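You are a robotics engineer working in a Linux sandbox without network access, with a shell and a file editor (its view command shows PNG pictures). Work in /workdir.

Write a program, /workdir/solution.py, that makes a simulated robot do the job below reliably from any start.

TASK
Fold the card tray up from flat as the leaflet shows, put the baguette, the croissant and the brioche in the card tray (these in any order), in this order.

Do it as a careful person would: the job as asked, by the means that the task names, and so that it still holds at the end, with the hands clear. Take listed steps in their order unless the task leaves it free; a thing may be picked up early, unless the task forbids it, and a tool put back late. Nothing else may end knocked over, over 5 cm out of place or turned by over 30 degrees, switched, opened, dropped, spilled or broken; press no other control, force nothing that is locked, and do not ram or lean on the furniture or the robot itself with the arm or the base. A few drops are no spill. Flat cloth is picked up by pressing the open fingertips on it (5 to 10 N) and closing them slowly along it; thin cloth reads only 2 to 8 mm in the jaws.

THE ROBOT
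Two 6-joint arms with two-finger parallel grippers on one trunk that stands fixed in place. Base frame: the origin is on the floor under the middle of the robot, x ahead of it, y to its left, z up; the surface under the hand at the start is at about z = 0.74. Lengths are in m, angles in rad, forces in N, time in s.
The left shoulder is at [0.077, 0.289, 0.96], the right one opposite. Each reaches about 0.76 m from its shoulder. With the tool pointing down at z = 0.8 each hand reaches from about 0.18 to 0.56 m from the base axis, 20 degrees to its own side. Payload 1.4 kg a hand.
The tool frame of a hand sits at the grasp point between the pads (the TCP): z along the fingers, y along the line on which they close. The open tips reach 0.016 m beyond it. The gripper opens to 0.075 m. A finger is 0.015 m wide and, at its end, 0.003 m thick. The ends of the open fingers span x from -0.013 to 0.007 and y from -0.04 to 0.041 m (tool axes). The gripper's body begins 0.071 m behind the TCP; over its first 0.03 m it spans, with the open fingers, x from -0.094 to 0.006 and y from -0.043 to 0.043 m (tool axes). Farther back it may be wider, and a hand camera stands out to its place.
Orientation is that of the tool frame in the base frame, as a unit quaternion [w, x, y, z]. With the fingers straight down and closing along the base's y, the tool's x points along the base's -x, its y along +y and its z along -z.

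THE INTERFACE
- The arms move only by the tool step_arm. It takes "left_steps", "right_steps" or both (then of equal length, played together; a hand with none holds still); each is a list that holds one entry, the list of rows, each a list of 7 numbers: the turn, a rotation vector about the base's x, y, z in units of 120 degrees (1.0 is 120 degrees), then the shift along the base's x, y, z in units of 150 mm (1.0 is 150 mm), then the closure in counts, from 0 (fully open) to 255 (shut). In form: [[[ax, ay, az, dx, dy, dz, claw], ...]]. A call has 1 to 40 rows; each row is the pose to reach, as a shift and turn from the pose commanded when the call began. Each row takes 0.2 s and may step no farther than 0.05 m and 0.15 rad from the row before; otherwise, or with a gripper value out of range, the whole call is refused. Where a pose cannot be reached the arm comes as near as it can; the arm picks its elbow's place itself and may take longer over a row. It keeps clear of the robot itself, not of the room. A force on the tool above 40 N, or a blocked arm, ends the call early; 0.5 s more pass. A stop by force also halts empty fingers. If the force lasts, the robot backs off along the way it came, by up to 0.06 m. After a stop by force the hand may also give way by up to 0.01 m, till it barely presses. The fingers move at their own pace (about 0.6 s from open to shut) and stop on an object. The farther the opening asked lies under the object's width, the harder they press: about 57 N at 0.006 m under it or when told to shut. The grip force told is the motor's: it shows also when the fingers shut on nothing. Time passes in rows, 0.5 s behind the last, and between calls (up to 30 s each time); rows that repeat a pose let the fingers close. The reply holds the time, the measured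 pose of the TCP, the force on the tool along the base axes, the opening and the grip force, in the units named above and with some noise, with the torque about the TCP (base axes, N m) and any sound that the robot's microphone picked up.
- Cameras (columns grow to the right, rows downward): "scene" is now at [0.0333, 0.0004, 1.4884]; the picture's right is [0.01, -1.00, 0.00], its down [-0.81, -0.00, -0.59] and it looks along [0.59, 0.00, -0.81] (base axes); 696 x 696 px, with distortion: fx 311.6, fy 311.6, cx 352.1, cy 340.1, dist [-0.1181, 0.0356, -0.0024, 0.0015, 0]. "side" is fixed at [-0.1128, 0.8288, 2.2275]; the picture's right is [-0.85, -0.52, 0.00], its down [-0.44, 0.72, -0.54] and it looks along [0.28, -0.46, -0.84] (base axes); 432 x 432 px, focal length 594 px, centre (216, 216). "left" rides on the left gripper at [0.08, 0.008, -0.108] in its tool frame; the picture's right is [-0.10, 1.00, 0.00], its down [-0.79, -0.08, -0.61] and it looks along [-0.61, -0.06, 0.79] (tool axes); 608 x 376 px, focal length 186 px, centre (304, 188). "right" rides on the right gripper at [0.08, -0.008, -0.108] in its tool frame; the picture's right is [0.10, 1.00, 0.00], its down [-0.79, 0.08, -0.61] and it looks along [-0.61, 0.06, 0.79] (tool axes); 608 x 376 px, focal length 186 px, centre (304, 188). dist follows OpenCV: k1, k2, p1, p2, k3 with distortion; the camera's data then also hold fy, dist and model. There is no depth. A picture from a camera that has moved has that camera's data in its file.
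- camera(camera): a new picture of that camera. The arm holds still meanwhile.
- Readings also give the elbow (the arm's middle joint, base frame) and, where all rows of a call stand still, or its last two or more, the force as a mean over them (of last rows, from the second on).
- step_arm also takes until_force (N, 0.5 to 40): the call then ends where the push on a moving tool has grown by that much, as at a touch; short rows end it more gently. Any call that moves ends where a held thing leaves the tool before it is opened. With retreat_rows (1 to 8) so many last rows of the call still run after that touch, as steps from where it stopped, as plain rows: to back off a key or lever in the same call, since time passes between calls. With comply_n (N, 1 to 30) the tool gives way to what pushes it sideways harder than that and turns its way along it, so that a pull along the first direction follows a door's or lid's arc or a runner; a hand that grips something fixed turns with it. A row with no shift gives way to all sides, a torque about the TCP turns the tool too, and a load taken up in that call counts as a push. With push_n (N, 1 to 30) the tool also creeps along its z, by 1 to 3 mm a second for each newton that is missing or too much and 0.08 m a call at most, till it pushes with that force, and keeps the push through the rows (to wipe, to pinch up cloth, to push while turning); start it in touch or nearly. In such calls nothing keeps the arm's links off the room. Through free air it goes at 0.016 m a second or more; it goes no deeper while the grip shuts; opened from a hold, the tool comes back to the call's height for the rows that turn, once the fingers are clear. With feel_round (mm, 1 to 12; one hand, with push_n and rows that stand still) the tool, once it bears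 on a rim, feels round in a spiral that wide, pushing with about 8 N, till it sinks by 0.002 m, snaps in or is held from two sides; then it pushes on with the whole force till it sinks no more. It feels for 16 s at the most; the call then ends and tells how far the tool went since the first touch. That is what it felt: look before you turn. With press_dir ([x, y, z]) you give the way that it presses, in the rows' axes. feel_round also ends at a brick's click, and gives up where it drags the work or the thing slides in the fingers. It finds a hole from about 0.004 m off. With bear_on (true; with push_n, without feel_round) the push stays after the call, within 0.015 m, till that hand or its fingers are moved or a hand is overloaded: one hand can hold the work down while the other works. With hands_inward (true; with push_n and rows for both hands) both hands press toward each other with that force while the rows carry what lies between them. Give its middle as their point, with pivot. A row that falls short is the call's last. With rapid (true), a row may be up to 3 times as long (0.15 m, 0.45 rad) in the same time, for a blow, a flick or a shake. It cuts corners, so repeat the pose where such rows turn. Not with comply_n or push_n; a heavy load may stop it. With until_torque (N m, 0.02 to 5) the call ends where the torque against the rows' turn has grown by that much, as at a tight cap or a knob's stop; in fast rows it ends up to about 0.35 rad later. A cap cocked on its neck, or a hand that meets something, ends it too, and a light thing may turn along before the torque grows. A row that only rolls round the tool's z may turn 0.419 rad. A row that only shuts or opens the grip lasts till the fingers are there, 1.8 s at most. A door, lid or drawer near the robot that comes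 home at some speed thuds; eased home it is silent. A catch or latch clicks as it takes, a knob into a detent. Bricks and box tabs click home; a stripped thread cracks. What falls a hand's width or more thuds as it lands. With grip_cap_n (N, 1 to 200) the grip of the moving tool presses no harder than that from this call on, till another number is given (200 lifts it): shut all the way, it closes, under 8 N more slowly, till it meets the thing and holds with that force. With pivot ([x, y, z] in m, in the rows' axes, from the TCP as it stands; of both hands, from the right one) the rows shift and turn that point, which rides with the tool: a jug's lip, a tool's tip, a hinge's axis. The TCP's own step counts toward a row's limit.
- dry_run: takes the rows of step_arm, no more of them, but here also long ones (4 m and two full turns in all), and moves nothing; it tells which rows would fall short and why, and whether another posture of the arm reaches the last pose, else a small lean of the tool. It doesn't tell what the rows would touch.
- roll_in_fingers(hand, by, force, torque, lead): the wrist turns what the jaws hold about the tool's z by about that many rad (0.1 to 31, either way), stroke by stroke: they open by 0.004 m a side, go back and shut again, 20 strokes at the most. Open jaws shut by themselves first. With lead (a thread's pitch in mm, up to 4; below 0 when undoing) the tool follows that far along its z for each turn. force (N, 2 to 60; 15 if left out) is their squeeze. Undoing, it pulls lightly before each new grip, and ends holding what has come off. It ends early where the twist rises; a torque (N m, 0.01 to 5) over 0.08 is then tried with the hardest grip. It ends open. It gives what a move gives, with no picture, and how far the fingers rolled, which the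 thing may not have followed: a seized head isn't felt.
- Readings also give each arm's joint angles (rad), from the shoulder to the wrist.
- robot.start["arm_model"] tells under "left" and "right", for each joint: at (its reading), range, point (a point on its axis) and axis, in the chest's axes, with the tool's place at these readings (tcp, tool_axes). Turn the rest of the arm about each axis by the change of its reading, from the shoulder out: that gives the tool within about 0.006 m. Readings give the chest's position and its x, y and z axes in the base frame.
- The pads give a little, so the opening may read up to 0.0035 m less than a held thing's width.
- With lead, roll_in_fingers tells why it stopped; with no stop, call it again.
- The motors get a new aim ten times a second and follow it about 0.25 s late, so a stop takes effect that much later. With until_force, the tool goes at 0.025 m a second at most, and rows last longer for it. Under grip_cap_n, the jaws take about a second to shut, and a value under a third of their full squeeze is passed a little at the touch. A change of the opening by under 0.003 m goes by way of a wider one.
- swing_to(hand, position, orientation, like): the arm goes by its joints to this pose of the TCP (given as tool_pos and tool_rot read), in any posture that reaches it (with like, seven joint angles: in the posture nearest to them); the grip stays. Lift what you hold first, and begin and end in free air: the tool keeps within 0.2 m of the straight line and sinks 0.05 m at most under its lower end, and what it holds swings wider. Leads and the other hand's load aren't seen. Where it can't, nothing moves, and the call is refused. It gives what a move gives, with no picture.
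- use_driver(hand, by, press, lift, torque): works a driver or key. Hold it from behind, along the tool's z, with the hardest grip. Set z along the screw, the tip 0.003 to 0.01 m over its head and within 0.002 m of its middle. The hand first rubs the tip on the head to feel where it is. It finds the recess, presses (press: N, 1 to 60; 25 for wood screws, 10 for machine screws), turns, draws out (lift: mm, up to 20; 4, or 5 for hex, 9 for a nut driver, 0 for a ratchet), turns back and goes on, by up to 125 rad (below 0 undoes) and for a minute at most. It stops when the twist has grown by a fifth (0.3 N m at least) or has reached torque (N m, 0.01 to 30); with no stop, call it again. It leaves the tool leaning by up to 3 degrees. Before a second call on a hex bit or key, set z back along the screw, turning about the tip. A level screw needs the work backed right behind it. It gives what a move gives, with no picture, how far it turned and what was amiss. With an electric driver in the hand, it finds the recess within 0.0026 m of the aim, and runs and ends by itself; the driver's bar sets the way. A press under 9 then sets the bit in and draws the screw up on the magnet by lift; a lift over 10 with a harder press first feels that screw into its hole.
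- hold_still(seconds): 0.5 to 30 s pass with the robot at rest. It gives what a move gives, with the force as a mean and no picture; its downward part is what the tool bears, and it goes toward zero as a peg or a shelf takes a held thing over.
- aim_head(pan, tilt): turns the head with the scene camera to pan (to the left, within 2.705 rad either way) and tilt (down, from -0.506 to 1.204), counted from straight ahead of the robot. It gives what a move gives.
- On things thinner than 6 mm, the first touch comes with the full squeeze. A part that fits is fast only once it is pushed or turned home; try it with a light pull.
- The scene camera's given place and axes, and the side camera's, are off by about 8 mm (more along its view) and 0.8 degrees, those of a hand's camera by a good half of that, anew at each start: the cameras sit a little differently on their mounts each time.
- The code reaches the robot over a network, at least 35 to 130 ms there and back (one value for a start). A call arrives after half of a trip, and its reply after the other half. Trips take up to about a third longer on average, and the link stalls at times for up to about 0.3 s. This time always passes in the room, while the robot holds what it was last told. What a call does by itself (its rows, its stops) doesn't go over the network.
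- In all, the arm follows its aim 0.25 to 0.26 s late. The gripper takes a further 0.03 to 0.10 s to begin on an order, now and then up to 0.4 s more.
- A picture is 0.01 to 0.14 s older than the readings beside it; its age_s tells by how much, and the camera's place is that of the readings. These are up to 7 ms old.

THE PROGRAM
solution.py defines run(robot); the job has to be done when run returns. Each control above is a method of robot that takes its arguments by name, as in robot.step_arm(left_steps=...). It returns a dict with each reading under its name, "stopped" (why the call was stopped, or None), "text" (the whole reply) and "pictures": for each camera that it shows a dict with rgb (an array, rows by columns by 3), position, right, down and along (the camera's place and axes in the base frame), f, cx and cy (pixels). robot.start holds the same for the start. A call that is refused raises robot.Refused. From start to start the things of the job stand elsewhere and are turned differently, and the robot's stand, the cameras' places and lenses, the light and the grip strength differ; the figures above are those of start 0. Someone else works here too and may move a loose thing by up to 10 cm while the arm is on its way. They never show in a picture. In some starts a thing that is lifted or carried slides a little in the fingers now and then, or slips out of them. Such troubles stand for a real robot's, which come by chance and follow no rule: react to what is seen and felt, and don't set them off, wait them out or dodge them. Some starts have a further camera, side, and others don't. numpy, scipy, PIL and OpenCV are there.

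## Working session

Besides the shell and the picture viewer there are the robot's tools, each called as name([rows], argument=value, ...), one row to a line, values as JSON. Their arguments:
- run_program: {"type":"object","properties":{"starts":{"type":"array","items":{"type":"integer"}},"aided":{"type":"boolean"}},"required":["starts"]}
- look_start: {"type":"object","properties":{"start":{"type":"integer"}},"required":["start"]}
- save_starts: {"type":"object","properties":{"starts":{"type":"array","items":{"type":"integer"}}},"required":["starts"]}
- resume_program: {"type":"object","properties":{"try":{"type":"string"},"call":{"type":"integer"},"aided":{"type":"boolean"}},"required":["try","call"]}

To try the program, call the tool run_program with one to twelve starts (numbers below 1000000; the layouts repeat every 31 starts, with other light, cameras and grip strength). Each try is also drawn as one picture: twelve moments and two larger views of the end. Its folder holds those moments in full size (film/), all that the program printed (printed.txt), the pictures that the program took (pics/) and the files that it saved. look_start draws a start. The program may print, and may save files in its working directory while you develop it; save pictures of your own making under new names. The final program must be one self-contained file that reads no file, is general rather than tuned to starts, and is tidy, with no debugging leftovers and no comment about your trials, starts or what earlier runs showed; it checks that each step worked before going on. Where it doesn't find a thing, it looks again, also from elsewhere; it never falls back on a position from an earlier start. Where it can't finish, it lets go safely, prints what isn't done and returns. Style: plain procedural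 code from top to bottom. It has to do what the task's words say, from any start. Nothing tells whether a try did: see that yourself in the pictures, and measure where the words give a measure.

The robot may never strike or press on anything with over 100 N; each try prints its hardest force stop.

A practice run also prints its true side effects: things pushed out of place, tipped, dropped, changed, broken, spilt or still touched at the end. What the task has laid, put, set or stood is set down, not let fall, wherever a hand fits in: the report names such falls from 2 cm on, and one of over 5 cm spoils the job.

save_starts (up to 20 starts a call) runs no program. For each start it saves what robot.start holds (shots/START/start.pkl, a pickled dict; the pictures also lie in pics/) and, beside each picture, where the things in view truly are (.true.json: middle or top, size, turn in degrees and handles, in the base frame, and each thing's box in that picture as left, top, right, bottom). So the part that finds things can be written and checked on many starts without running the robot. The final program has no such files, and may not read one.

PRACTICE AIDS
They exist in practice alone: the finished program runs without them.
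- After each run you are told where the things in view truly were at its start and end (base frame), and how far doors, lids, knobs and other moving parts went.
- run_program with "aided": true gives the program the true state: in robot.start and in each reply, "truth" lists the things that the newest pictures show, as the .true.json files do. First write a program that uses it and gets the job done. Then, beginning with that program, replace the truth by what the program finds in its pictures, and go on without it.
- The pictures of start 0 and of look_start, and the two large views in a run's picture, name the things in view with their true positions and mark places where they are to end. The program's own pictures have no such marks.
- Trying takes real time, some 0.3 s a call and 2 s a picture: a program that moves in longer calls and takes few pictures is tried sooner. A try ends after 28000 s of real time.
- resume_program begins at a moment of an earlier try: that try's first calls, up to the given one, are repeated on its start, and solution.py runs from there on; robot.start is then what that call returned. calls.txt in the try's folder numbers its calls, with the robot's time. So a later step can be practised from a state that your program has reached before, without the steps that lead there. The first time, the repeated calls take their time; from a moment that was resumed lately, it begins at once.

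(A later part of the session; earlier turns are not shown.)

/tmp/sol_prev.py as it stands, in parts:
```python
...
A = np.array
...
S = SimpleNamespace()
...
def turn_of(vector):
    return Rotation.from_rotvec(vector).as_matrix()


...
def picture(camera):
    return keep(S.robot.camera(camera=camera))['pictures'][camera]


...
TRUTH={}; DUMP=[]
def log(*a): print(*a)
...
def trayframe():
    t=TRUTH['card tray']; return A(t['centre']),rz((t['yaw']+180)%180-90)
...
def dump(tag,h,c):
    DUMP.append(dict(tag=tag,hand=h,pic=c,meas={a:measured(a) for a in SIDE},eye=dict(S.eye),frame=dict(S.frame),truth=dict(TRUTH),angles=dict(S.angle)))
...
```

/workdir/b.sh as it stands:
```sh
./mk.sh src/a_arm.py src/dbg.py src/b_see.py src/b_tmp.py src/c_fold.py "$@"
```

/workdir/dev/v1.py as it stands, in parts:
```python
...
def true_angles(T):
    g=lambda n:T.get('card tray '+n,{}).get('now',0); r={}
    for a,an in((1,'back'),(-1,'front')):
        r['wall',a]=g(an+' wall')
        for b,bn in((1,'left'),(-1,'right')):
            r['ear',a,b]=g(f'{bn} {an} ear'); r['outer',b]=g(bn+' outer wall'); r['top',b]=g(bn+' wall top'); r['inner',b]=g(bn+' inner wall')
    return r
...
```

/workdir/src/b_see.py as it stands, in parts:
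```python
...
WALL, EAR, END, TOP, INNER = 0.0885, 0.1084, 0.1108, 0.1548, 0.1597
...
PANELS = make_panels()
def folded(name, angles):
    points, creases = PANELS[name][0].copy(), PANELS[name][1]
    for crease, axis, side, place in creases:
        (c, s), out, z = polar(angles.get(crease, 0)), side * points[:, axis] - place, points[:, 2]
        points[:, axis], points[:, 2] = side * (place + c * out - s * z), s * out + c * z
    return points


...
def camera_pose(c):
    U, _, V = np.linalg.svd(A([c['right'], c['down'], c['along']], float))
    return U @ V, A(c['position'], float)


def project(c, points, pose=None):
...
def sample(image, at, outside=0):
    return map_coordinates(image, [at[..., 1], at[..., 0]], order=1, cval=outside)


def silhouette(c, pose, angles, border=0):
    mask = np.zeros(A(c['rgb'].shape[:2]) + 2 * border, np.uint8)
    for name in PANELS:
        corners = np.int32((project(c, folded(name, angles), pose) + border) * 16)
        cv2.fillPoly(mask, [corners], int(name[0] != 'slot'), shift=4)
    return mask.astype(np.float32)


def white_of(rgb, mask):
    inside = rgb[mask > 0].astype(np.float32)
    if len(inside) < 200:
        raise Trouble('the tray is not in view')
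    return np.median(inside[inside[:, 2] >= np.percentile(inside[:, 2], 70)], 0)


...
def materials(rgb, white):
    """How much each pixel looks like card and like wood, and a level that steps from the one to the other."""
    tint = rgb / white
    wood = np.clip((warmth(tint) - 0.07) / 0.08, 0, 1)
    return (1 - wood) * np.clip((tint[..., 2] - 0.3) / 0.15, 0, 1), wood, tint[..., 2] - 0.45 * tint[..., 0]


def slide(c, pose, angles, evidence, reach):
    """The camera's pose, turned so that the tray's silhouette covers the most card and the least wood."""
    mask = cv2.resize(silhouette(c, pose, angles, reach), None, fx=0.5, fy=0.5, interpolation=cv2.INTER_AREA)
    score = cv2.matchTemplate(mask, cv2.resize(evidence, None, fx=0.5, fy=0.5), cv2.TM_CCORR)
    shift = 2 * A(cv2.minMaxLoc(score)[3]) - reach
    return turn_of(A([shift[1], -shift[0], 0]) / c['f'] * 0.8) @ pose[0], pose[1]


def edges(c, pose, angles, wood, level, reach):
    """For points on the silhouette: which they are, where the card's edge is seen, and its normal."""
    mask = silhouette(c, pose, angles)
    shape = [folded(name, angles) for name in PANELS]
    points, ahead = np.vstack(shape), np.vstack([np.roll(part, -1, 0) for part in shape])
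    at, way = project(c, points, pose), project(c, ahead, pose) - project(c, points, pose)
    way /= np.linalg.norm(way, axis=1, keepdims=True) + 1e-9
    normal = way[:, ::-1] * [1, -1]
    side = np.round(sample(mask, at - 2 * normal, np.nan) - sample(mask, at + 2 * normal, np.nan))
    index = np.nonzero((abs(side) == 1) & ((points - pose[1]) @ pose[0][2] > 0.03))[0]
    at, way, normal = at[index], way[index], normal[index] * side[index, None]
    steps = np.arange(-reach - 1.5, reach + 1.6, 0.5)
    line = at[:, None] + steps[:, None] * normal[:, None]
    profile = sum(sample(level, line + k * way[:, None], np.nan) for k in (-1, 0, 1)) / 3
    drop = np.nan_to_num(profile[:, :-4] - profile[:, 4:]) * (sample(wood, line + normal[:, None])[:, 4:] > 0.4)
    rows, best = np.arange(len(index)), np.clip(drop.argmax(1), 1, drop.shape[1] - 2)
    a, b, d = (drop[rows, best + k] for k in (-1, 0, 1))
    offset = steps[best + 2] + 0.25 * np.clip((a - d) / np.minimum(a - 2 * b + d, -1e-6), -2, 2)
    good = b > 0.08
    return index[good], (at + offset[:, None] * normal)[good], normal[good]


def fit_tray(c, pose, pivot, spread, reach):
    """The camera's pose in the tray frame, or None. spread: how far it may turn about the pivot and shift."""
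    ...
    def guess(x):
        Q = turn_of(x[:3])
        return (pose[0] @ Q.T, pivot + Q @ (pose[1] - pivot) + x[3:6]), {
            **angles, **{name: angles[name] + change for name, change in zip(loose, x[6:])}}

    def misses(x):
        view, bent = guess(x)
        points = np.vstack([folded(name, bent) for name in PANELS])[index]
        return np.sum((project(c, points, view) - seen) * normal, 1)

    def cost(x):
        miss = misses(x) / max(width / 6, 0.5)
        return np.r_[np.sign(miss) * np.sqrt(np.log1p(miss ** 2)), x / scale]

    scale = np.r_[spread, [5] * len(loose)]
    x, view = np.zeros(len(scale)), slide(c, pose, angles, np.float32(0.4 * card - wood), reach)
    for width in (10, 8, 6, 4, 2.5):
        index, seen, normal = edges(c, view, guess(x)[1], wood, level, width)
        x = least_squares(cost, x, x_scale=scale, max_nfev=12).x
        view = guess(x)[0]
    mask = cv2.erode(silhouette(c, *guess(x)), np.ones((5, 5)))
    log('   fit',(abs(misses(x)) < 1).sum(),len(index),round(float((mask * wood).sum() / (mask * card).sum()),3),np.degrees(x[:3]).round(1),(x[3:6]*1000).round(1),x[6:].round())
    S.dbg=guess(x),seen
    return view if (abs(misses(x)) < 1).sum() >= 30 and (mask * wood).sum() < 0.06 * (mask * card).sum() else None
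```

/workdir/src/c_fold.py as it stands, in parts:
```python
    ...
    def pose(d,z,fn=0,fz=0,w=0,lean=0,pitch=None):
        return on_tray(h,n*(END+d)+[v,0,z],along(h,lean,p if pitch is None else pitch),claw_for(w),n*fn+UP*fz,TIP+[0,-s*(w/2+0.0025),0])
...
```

View /workdir/v/a.png

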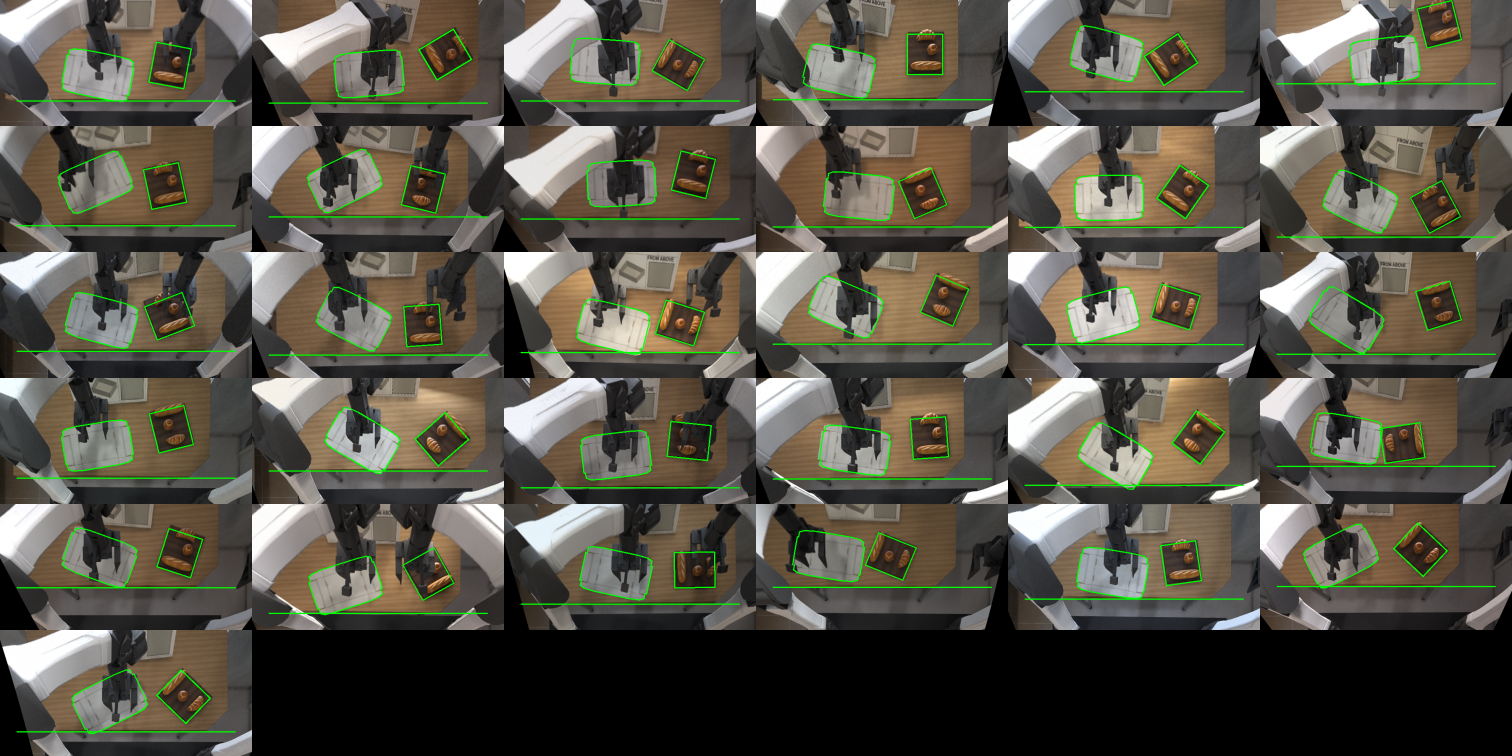

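```bash
cd /workdir; python3 - <<'E'
s=open('src/b_see.py').read()
s=s.replace('''    x, view = np.zeros(len(scale)), slide(c, pose, angles, np.float32(0.4 * card - wood), reach)
    for width in (10, 8, 6, 4, 2.5):
        index, seen, normal = edges(c, view, guess(x)[1], wood, level, width)
''','''    x, view = np.zeros(len(scale)), slide(c, pose, angles, np.float32(0.4 * card - wood), reach)
    for width, softness in ((10, 5), (10, 1.7), (7, 1.2), (4, 0.7), (2.5, 0.5)):
        index, seen, normal = edges(c, view, guess(x)[1], wood, level, width)
''').replace("miss = misses(x) / max(width / 6, 0.5)","miss = misses(x) / softness")
s+='''
def read_crease(c, pose, name, choices):
    """The angle at which the panel's cut edge best follows a thin dark line in the picture."""
    grey = c['rgb'][..., 2].astype(np.float32) + 10
    line = 1 - grey / cv2.morphologyEx(grey, cv2.MORPH_CLOSE, np.ones((5, 5)))
    card, wood, _ = materials(c['rgb'], white_of(c['rgb'], silhouette(c, pose, S.angle)))
    v, u, _ = abs(PANELS[name][0].T)
    cut = {'wall': v > 0.132, 'ear': (u > 0.115) & (v > 0.1)}[name[0]]
    scores = []
    for angle in choices:
        angles = {**S.angle, name: angle}
        covered = silhouette(c, pose, angles) - silhouette(c, pose, S.angle)
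        scores.append(sample(line, project(c, folded(name, angles)[cut], pose)).mean()
                      + 0.05 * (covered * (card - wood)).sum() / cut.sum())
    log('   crease',name,choices[np.argmax(scores)],np.round(A(scores[::3])*100).astype(int))
    return choices[np.argmax(scores)]
'''
open('src/b_see.py','w').write(s)
E
cat > dev/v2.py <<'E'
import sys; sys.path.insert(0,'/workdir/dev')
from v1 import *
run=glob.glob(f'/workdir/runs/{sys.argv[1]}*')[0]; D=pickle.load(open(run+'/dump.pkl','rb')); ims=[]; rng=np.random.default_rng(0)
for i,d in enumerate(D):
    if d['tag']!='scene': continue
    c=d['pic']; TRUTH.update(d['truth']); o,T=trayframe(); o=o+[0.05,-0.06,0]; Rc,t=camera_pose(c); tr=true_angles(d['truth'])
    S.angle={n:(85 if a>45 else 0) for n,a in tr.items()}
    for k in range(2):
        v=fit_tray(c,(Rc@T,T.T@(t-o)),np.zeros(3),[.01,.01,.1,.05,.05,.008],40); T=Rc.T@v[0]; o=t-T@v[1]; print(o-trayframe()[0])
        for n in sorted([n for n in S.angle if n[0] in('wall','ear')],key=len):
            S.angle[n]=read_crease(c,v,n,range(0,121,3) if n[0]=='wall' else range(-60,121,4))
        print({n:(S.angle[n],tr[n]) for n in S.angle if n[0] in('wall','ear')})
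E
python3 dev/v2.py 043
```

```text
   fit 433 481 0.025 [-0.1  0.1  0.4] [ 67.5 -63.4 -10.4] [ 5. -4.]
[-0.0159  0.005   0.0103]
   crease ('wall', 1) 90 [ -64  -85  -99 -108 -109 -105  -92  -71  -44  -11   26   15    6  -14]
   crease ('wall', -1) 78 [-373 -349 -317 -274 -224 -169 -109  -31    0    8    2    3    5    6]
   crease ('ear', 1, 1) 100 [40 38 16  0 -5  4 29 40 43 44 44 44 46 50 48 45]
   crease ('ear', 1, -1) 88 [ 18  34  22  -1 -12   3  30  39  39  38  37  35  35  34  34  33]
   crease ('ear', -1, 1) 0 [-34 -46 -44 -34 -20  15   4   3   3   4   4   2   3   5  12   8]
   crease ('ear', -1, -1) 88 [ -2 -10 -17 -18 -15  15   5   4   4   4   3   3   6   6   3   3]
{('wall', 1): (90, 95.8), ('ear', 1, 1): (100, -40.8), ('ear', 1, -1): (88, -37.8), ('wall', -1): (78, 63.8), ('ear', -1, 1): (0, -0.1), ('ear', -1, -1): (88, 0.2)}
   fit 593 634 0.001 [0.4 2.8 0.2] [-1.2 -0.  -1.5] [ 3.  5. -2. -6. -3.]
[-0.0148  0.005   0.0119]
   crease ('wall', 1) 93 [-81 -91 -97 -99 -97 -92 -81 -66 -46 -20  14  -1 -29 -48]
   crease ('wall', -1) 81 [-299 -282 -259 -227 -188 -147 -101  -40    6   13    2    3    4    5]
   crease ('ear', 1, 1) -44 [ -2  -2 -20 -36 -47 -51 -27 -12  -5  -4  -4  -2   0   6   6   2]
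   crease ('ear', 1, -1) -40 [-20  -6   1 -28 -44 -41 -14   0   3   3   2   1   2   1   0   0]
   crease ('ear', -1, 1) 0 [-41 -50 -48 -38 -23  19   1   1   1   1   1   0   1   3   9   6]
   crease ('ear', -1, -1) 0 [ -4 -10 -17 -19 -17  15   4   2   3   2   2   2   7   5   2   2]
{('wall', 1): (93, 95.8), ('ear', 1, 1): (-44, -40.8), ('ear', 1, -1): (-40, -37.8), ('wall', -1): (81, 63.8), ('ear', -1, 1): (0, -0.1), ('ear', -1, -1): (0, 0.2)}
   fit 371 467 0.02 [-0.7  1.   0.6] [ 72.5 -62.2 -11.5] [-13.   7.   4.  -0.   3.  -3.]
[-0.0209  0.0041  0.0109]
   crease ('wall', 1) 69 [-10 -24 -36 -38 -33 -22  -7  10  28  13 -12 -38 -58 -97]
   crease ('wall', -1) 84 [-248 -229 -204 -176 -142 -108  -70  -20    2    4    5    4    5    7]
   crease ('ear', 1, 1) 92 [-19 -34 -55 -71 -76 -62 -41 -23 -13  -8  -2  -1   2  10   4   1]
   crease ('ear', 1, -1) 88 [-45 -62 -73 -80 -84 -64 -40 -21 -11  -4  -1   2   5   3   3   3]
   crease ('ear', -1, 1) 80 [-45 -56 -54 -46 -29  -1   2   2   2   2   4   4   3   8  11   6]
   crease ('ear', -1, -1) 88 [-11 -23 -30 -30 -20   1   3   3   4   3   3   4  11   9   3   3]
{('wall', 1): (69, 84.8), ('ear', 1, 1): (92, 89.8), ('ear', 1, -1): (88, 87.4), ('wall', -1): (84, 58.2), ('ear', -1, 1): (80, 87.0), ('ear', -1, -1): (88, 87.5)}
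   fit 364 460 0.02 [-0.   0.7 -0. ] [-0.5 -0.1  0.3] [ 4.  2. -0. -4.  0. -5.]
[-0.0204  0.0042  0.0106]
   crease ('wall', 1) 69 [ -21  -35  -45  -47  -45  -37  -22   -6   15    2  -22  -49  -70 -107]
   crease ('wall', -1) 84 [-250 -230 -206 -178 -145 -112  -73  -24    3    2    7    4    5    7]
   crease ('ear', 1, 1) 92 [-20 -35 -55 -72 -78 -68 -48 -29 -19 -12  -6  -4   1  10   3   0]
   crease ('ear', 1, -1) 88 [-47 -64 -77 -84 -88 -71 -48 -28 -16  -7  -2   0   4   1   1   1]
   crease ('ear', -1, 1) 104 [-43 -53 -53 -45 -28   0   2   2   2   2   5   4   3   8  11   6]
   crease ('ear', -1, -1) 88 [-11 -23 -29 -29 -21   0   2   3   3   3   2   3  12   9   3   3]
{('wall', 1): (69, 84.8), ('ear', 1, 1): (92, 89.8), ('ear', 1, -1): (88, 87.4), ('wall', -1): (84, 58.2), ('ear', -1, 1): (104, 87.0), ('ear', -1, -1): (88, 87.5)}
   fit 366 437 0.019 [-0.1  1.5  1.1] [ 72.1 -62.1 -12.5] [-13.   8.  -1.  -0.   4.   2.]
[-0.0201  0.0047  0.0108]
   crease ('wall', 1) 69 [-11 -24 -36 -39 -32 -21  -5  12  29  11 -13 -39 -60 -98]
   crease ('wall', -1) 84 [-249 -229 -206 -178 -146 -111  -73  -24    2    2    6    3    4    6]
   crease ('ear', 1, 1) 92 [-16 -33 -54 -68 -75 -62 -42 -24 -13  -4  -2   1   3  13   4   1]
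   crease ('ear', 1, -1) 88 [-48 -64 -75 -83 -84 -66 -44 -27 -14  -7  -2   0  10   4   4   3]
   crease ('ear', -1, 1) 80 [-43 -54 -52 -45 -28   0   2   2   2   2   4   4   3   7  11   6]
   crease ('ear', -1, -1) 64 [-13 -23 -25 -30 -22  -1   2   2   2   3   8   1   3   4   0   1]
{('wall', 1): (69, 84.3), ('ear', 1, 1): (92, 89.8), ('ear', 1, -1): (88, 87.3), ('wall', -1): (84, 58.2), ('ear', -1, 1): (80, 87.0), ('ear', -1, -1): (64, 68.3)}
   fit 390 439 0.019 [1.4 4.  0.6] [-0.9 -0.  -3.8] [ 9.  1. -4. -9.  1.  0.]
[-0.0195  0.0048  0.0147]
   crease ('wall', 1) 75 [-39 -49 -55 -56 -52 -42 -29  -8  17  26   3 -26 -53 -74]
   crease ('wall', -1) 90 [-280 -254 -227 -196 -162 -126  -89  -47   10    2   14    2    4    6]
   crease ('ear', 1, 1) 96 [ -6 -24 -41 -59 -74 -78 -59 -37 -23 -14  -9  -5   0  18   8   6]
   crease ('ear', 1, -1) 84 [-51 -66 -80 -86 -92 -89 -65 -42 -25 -16  -9  -4  16  -1  -1  -1]
   crease ('ear', -1, 1) 76 [-49 -58 -55 -47 -30  -2   2   2   2   2   4   5   3   7  10   7]
   crease ('ear', -1, -1) 88 [-10 -22 -27 -31 -22   2   3   3   3   5  10   2  10   3   2   2]
{('wall', 1): (75, 84.3), ('ear', 1, 1): (96, 89.8), ('ear', 1, -1): (84, 87.3), ('wall', -1): (90, 58.2), ('ear', -1, 1): (76, 87.0), ('ear', -1, -1): (88, 68.3)}
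```

```bash
cd /workdir; python3 - <<'E'
s=open('src/b_see.py').read()
a=s.index('def edges(')
s=s[:a]+'''def edges(c, pose, angles, used, wood, level, reach):
    """For the used points that lie on the silhouette: which they are, where the edge is seen, its normal."""
    mask = silhouette(c, pose, angles)
    shape = [folded(name, angles) for name in PANELS]
    points, ahead = np.vstack(shape), np.vstack([np.roll(part, -1, 0) for part in shape])
    at, way = project(c, points, pose), project(c, ahead, pose) - project(c, points, pose)
    way /= np.linalg.norm(way, axis=1, keepdims=True) + 1e-9
    normal = way[:, ::-1] * [1, -1]
    side = np.round(sample(mask, at - 2 * normal, np.nan) - sample(mask, at + 2 * normal, np.nan))
    index = np.nonzero(used & (abs(side) == 1) & ((points - pose[1]) @ pose[0][2] > 0.03))[0]
    at, way, normal = at[index], way[index], normal[index] * side[index, None]
    steps = np.arange(-reach - 1.5, reach + 1.6, 0.5)
    line = at[:, None] + steps[:, None] * normal[:, None]
    profile = sum(sample(level, line + k * way[:, None], np.nan) for k in (-1, 0, 1)) / 3
    drop = np.nan_to_num(profile[:, :-4] - profile[:, 4:]) * (sample(wood, line + normal[:, None])[:, 4:] > 0.4)
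    rows, best = np.arange(len(index)), np.clip(drop.argmax(1), 1, drop.shape[1] - 2)
    a, b, d = (drop[rows, best + k] for k in (-1, 0, 1))
    offset = steps[best + 2] + 0.25 * np.clip((a - d) / np.minimum(a - 2 * b + d, -1e-6), -2, 2)
    good = b > 0.08
    return index[good], (at + offset[:, None] * normal)[good], normal[good]


def read_crease(c, pose, angles, name, evidence):
    """The angle at which a wall or ear covers card, not wood, and its cut edge follows a thin dark line."""
    blue = c['rgb'][..., 2].astype(np.float32) + 10
    line = cv2.GaussianBlur(1 - blue / cv2.morphologyEx(blue, cv2.MORPH_CLOSE, np.ones((7, 7))), (0, 0), 1)
    v, u, _ = abs(PANELS[name][0].T)
    cut, choices = (v > 0.132, range(0, 112, 3)) if name[0] == 'wall' else ((u > 0.115) & (v > 0.1), range(-60, 125, 4))
    scores = []
    for angle in choices:
        tried = {**angles, name: angle}
        scores.append(sample(line, project(c, folded(name, tried)[cut], pose)).sum()
                      + 0.01 * (silhouette(c, pose, tried) * evidence).sum())
    log('   crease',name,choices[np.argmax(scores)],np.round((A(scores[::2])-max(scores))).astype(int))
    return choices[np.argmax(scores)]


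def fit_tray(c, pose, pivot, spread, reach, unknown=()):
    """The camera's pose in the tray frame, or None; it may turn about the pivot and shift by about spread.

    The creases named as unknown are read anew, the other folded ones are refined.
    """
    angles = dict(S.angle)
    card, wood, level = materials(c['rgb'], white_of(c['rgb'], silhouette(c, pose, angles)))
    loose = [name for name in angles if name in unknown or name[0] in ('wall', 'ear') and 3 < abs(angles[name]) != 90]
    steady = np.concatenate([np.full(len(points), all(crease[0] not in unknown for crease in creases))
                             & ((abs(abs(points[:, 0]) - WALL) > 1e-6) | (not unknown))
                             for points, creases in PANELS.values()])

    def guess(x):
        Q = turn_of(x[:3])
        return (pose[0] @ Q.T, pivot + Q @ (pose[1] - pivot) + x[3:6]), {
            **angles, **{name: angles[name] + change for name, change in zip(loose, x[6:])}}

    def misses(x):
        view, bent = guess(x)
        points = np.vstack([folded(name, bent) for name in PANELS])[index]
        return np.sum((project(c, points, view) - seen) * normal, 1)

    def cost(x):
        miss = misses(x) / softness
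        return np.r_[np.sign(miss) * np.sqrt(np.log1p(miss ** 2)), x / scale]

    scale = np.r_[spread, [5] * len(loose)]
    x, view = np.zeros(len(scale)), slide(c, pose, angles, np.float32(0.4 * card - wood), reach)
    for width, softness in ((10, 5), (10, 1.7), (7, 1.2), (4, 0.7), (2.5, 0.5)):
        if width == 4:
            for name in unknown:
                angles[name] = read_crease(c, view, angles, name, card - wood)
        index, seen, normal = edges(c, view, guess(x)[1], steady | (width <= 4), wood, level, width)
        x = least_squares(cost, x, x_scale=scale, max_nfev=12).x
        view = guess(x)[0]
    mask = cv2.erode(silhouette(c, *guess(x)), np.ones((5, 5)))
    log('   fit',(abs(misses(x)) < 1).sum(),len(index),round(float((mask * wood).sum() / (mask * card).sum()),3),np.degrees(x[:3]).round(1),(x[3:6]*1000).round(1),x[6:].round())
    S.dbg=guess(x),seen
    if (abs(misses(x)) < 1).sum() < 30 or (mask * wood).sum() > 0.06 * (mask * card).sum():
        return None
    S.angle.update({name: guess(x)[1][name] for name in unknown})
    return view
'''
open('src/b_see.py','w').write(s)
E
cat > dev/v2.py <<'E'
import sys; sys.path.insert(0,'/workdir/dev')
import v1
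from v1 import *
run=glob.glob(f'/workdir/runs/{sys.argv[1]}*')[0]; D=pickle.load(open(run+'/dump.pkl','rb')); ims=[]; rng=np.random.default_rng(0)
v1.log=lambda *a:None
for i in map(int,sys.argv[2:]):
    d=D[i]; h=d['hand']; c=d['pic']; TRUTH.update(d['truth']); o,T=trayframe(); tr=true_angles(d['truth'])
    S.angle={n:(85 if a>45 else 0) for n,a in tr.items()}; un=sorted([n for n in S.angle if n[0] in('wall','ear')],key=len); t0=time.time()
    if h: p,R=d['meas'][h]; Rh,th=d['eye'][h]; v=fit_tray(c,(Rh@R.T@T,T.T@(p+R@th-o)),T.T@(p-o),[.04]*3+[.008]*3,40,un)
    else: o=o+[0.05,-0.06,0]; Rc,t=camera_pose(c); v=fit_tray(c,(Rc@T,T.T@(t-o)),np.zeros(3),[.01,.01,.1,.05,.05,.008],40,un)
    print(i,h,v is not None,[(round(S.angle[n]),round(tr[n])) for n in un],'%.1fs'%(time.time()-t0))
E
python3 dev/v2.py 043 13 14 19 20 24 25 26 27 28 29 30 31 32 33 34 35 40
```

```text
13 left True [(0, 0), (42, 64), (74, 0), (0, 0), (20, 0), (3, 0)] 0.9s
14 right True [(0, 0), (63, 64), (0, 0), (0, 0), (0, 0), (16, 0)] 0.8s
19 left True [(0, 0), (64, 64), (0, 0), (0, 0), (0, 0), (0, 0)] 0.9s
20 right True [(23, 0), (91, 64), (-6, 0), (6, 0), (120, 0), (76, 0)] 0.9s
24 None True [(92, 96), (73, 64), (-42, -41), (86, -38), (0, 0), (85, 0)] 1.0s
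25 right True [(110, 96), (100, 64), (29, -41), (-1, -38), (86, 0), (92, 0)] 0.8s
26 left True [(95, 96), (0, 64), (-41, -41), (-24, -38), (-60, 0), (-60, 0)] 0.9s
27 right True [(92, 91), (63, 64), (89, 90), (-37, -38), (0, 0), (0, 0)] 0.8s
28 left True [(65, 91), (86, 64), (84, 90), (80, -38), (4, 0), (122, 0)] 0.9s
29 left True [(18, 91), (60, 61), (100, 90), (102, -38), (90, 87), (0, 0)] 0.9s
30 right True [(7, 91), (62, 61), (80, 90), (35, -38), (85, 87), (68, 0)] 0.9s
31 left True [(86, 85), (60, 61), (90, 90), (85, 88), (86, 87), (0, 0)] 0.6s
32 right True [(20, 85), (86, 61), (-48, 90), (-60, 88), (51, 87), (2, 0)] 0.9s
33 None True [(85, 85), (57, 58), (88, 90), (86, 87), (95, 87), (83, 88)] 1.1s
34 left True [(86, 85), (58, 58), (87, 90), (86, 87), (93, 87), (87, 88)] 0.7s
35 right True [(87, 85), (58, 58), (-56, 90), (88, 87), (-60, 87), (84, 88)] 0.6s
40 None True [(85, 84), (56, 58), (89, 90), (84, 87), (92, 87), (69, 68)] 0.8s
```

```bash
cd /workdir; cat > dev/v2.py <<'E'
import sys; sys.path.insert(0,'/workdir/dev')
import v1
from v1 import *
run=glob.glob(f'/workdir/runs/{sys.argv[1]}*')[0]; D=pickle.load(open(run+'/dump.pkl','rb')); ims=[]; rng=np.random.default_rng(0)
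v1.log=lambda *a:None
for i in map(int,sys.argv[2:]):
    d=D[i]; h=d['hand']; c=d['pic']; TRUTH.update(d['truth']); o,T=trayframe(); tr=true_angles(d['truth']); out=[]
    for n in sorted([n for n in tr if n[0] in('wall','ear')],key=len):
        S.angle={m:a+(abs(a)>3)*rng.normal(0,2) for m,a in tr.items()}; S.angle[n]=85; un=[n]
        if h: p,R=d['meas'][h]; Rh,th=d['eye'][h]; v=fit_tray(c,(Rh@R.T@T,T.T@(p+R@th-o)),T.T@(p-o),[.04]*3+[.008]*3,40,un)
        else: Rc,t=camera_pose(c); v=fit_tray(c,(Rc@T,T.T@(t-o)),np.zeros(3),[.01,.01,.1,.05,.05,.008],40,un)
        out.append((round(S.angle[n]) if v else None,round(tr[n])))
    print(i,h,out)
E
python3 dev/v2.py 043 13 14 19 20 24 25 26 27 28 29 30 31 32 33 34 35 40
```

```text
13 left [(17, 0), (63, 64), (0, 0), (0, 0), (0, 0), (0, 0)]
14 right [(1, 0), (63, 64), (0, 0), (0, 0), (0, 0), (17, 0)]
19 left [(0, 0), (64, 64), (0, 0), (0, 0), (0, 0), (0, 0)]
20 right [(None, 0), (63, 64), (None, 0), (80, 0), (0, 0), (0, 0)]
24 None [(92, 96), (72, 64), (-42, -41), (87, -38), (1, 0), (85, 0)]
25 right [(96, 96), (63, 64), (-42, -41), (-38, -38), (0, 0), (40, 0)]
26 left [(95, 96), (0, 64), (-41, -41), (-24, -38), (68, 0), (116, 0)]
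27 right [(91, 91), (63, 64), (90, 90), (-38, -38), (0, 0), (0, 0)]
28 left [(92, 91), (84, 64), (88, 90), (-36, -38), (0, 0), (121, 0)]
29 left [(92, 91), (61, 61), (87, 90), (-37, -38), (92, 87), (1, 0)]
30 right [(92, 91), (60, 61), (36, 90), (-37, -38), (85, 87), (67, 0)]
31 left [(86, 85), (60, 61), (90, 90), (86, 88), (86, 87), (0, 0)]
32 right [(20, 85), (87, 61), (72, 90), (32, 88), (89, 87), (0, 0)]
33 None [(85, 85), (57, 58), (88, 90), (86, 87), (95, 87), (83, 88)]
34 left [(85, 85), (58, 58), (87, 90), (87, 87), (90, 87), (87, 88)]
35 right [(86, 85), (58, 58), (-44, 90), (84, 87), (-60, 87), (88, 88)]
40 None [(84, 84), (56, 58), (88, 90), (86, 87), (96, 87), (69, 68)]
```

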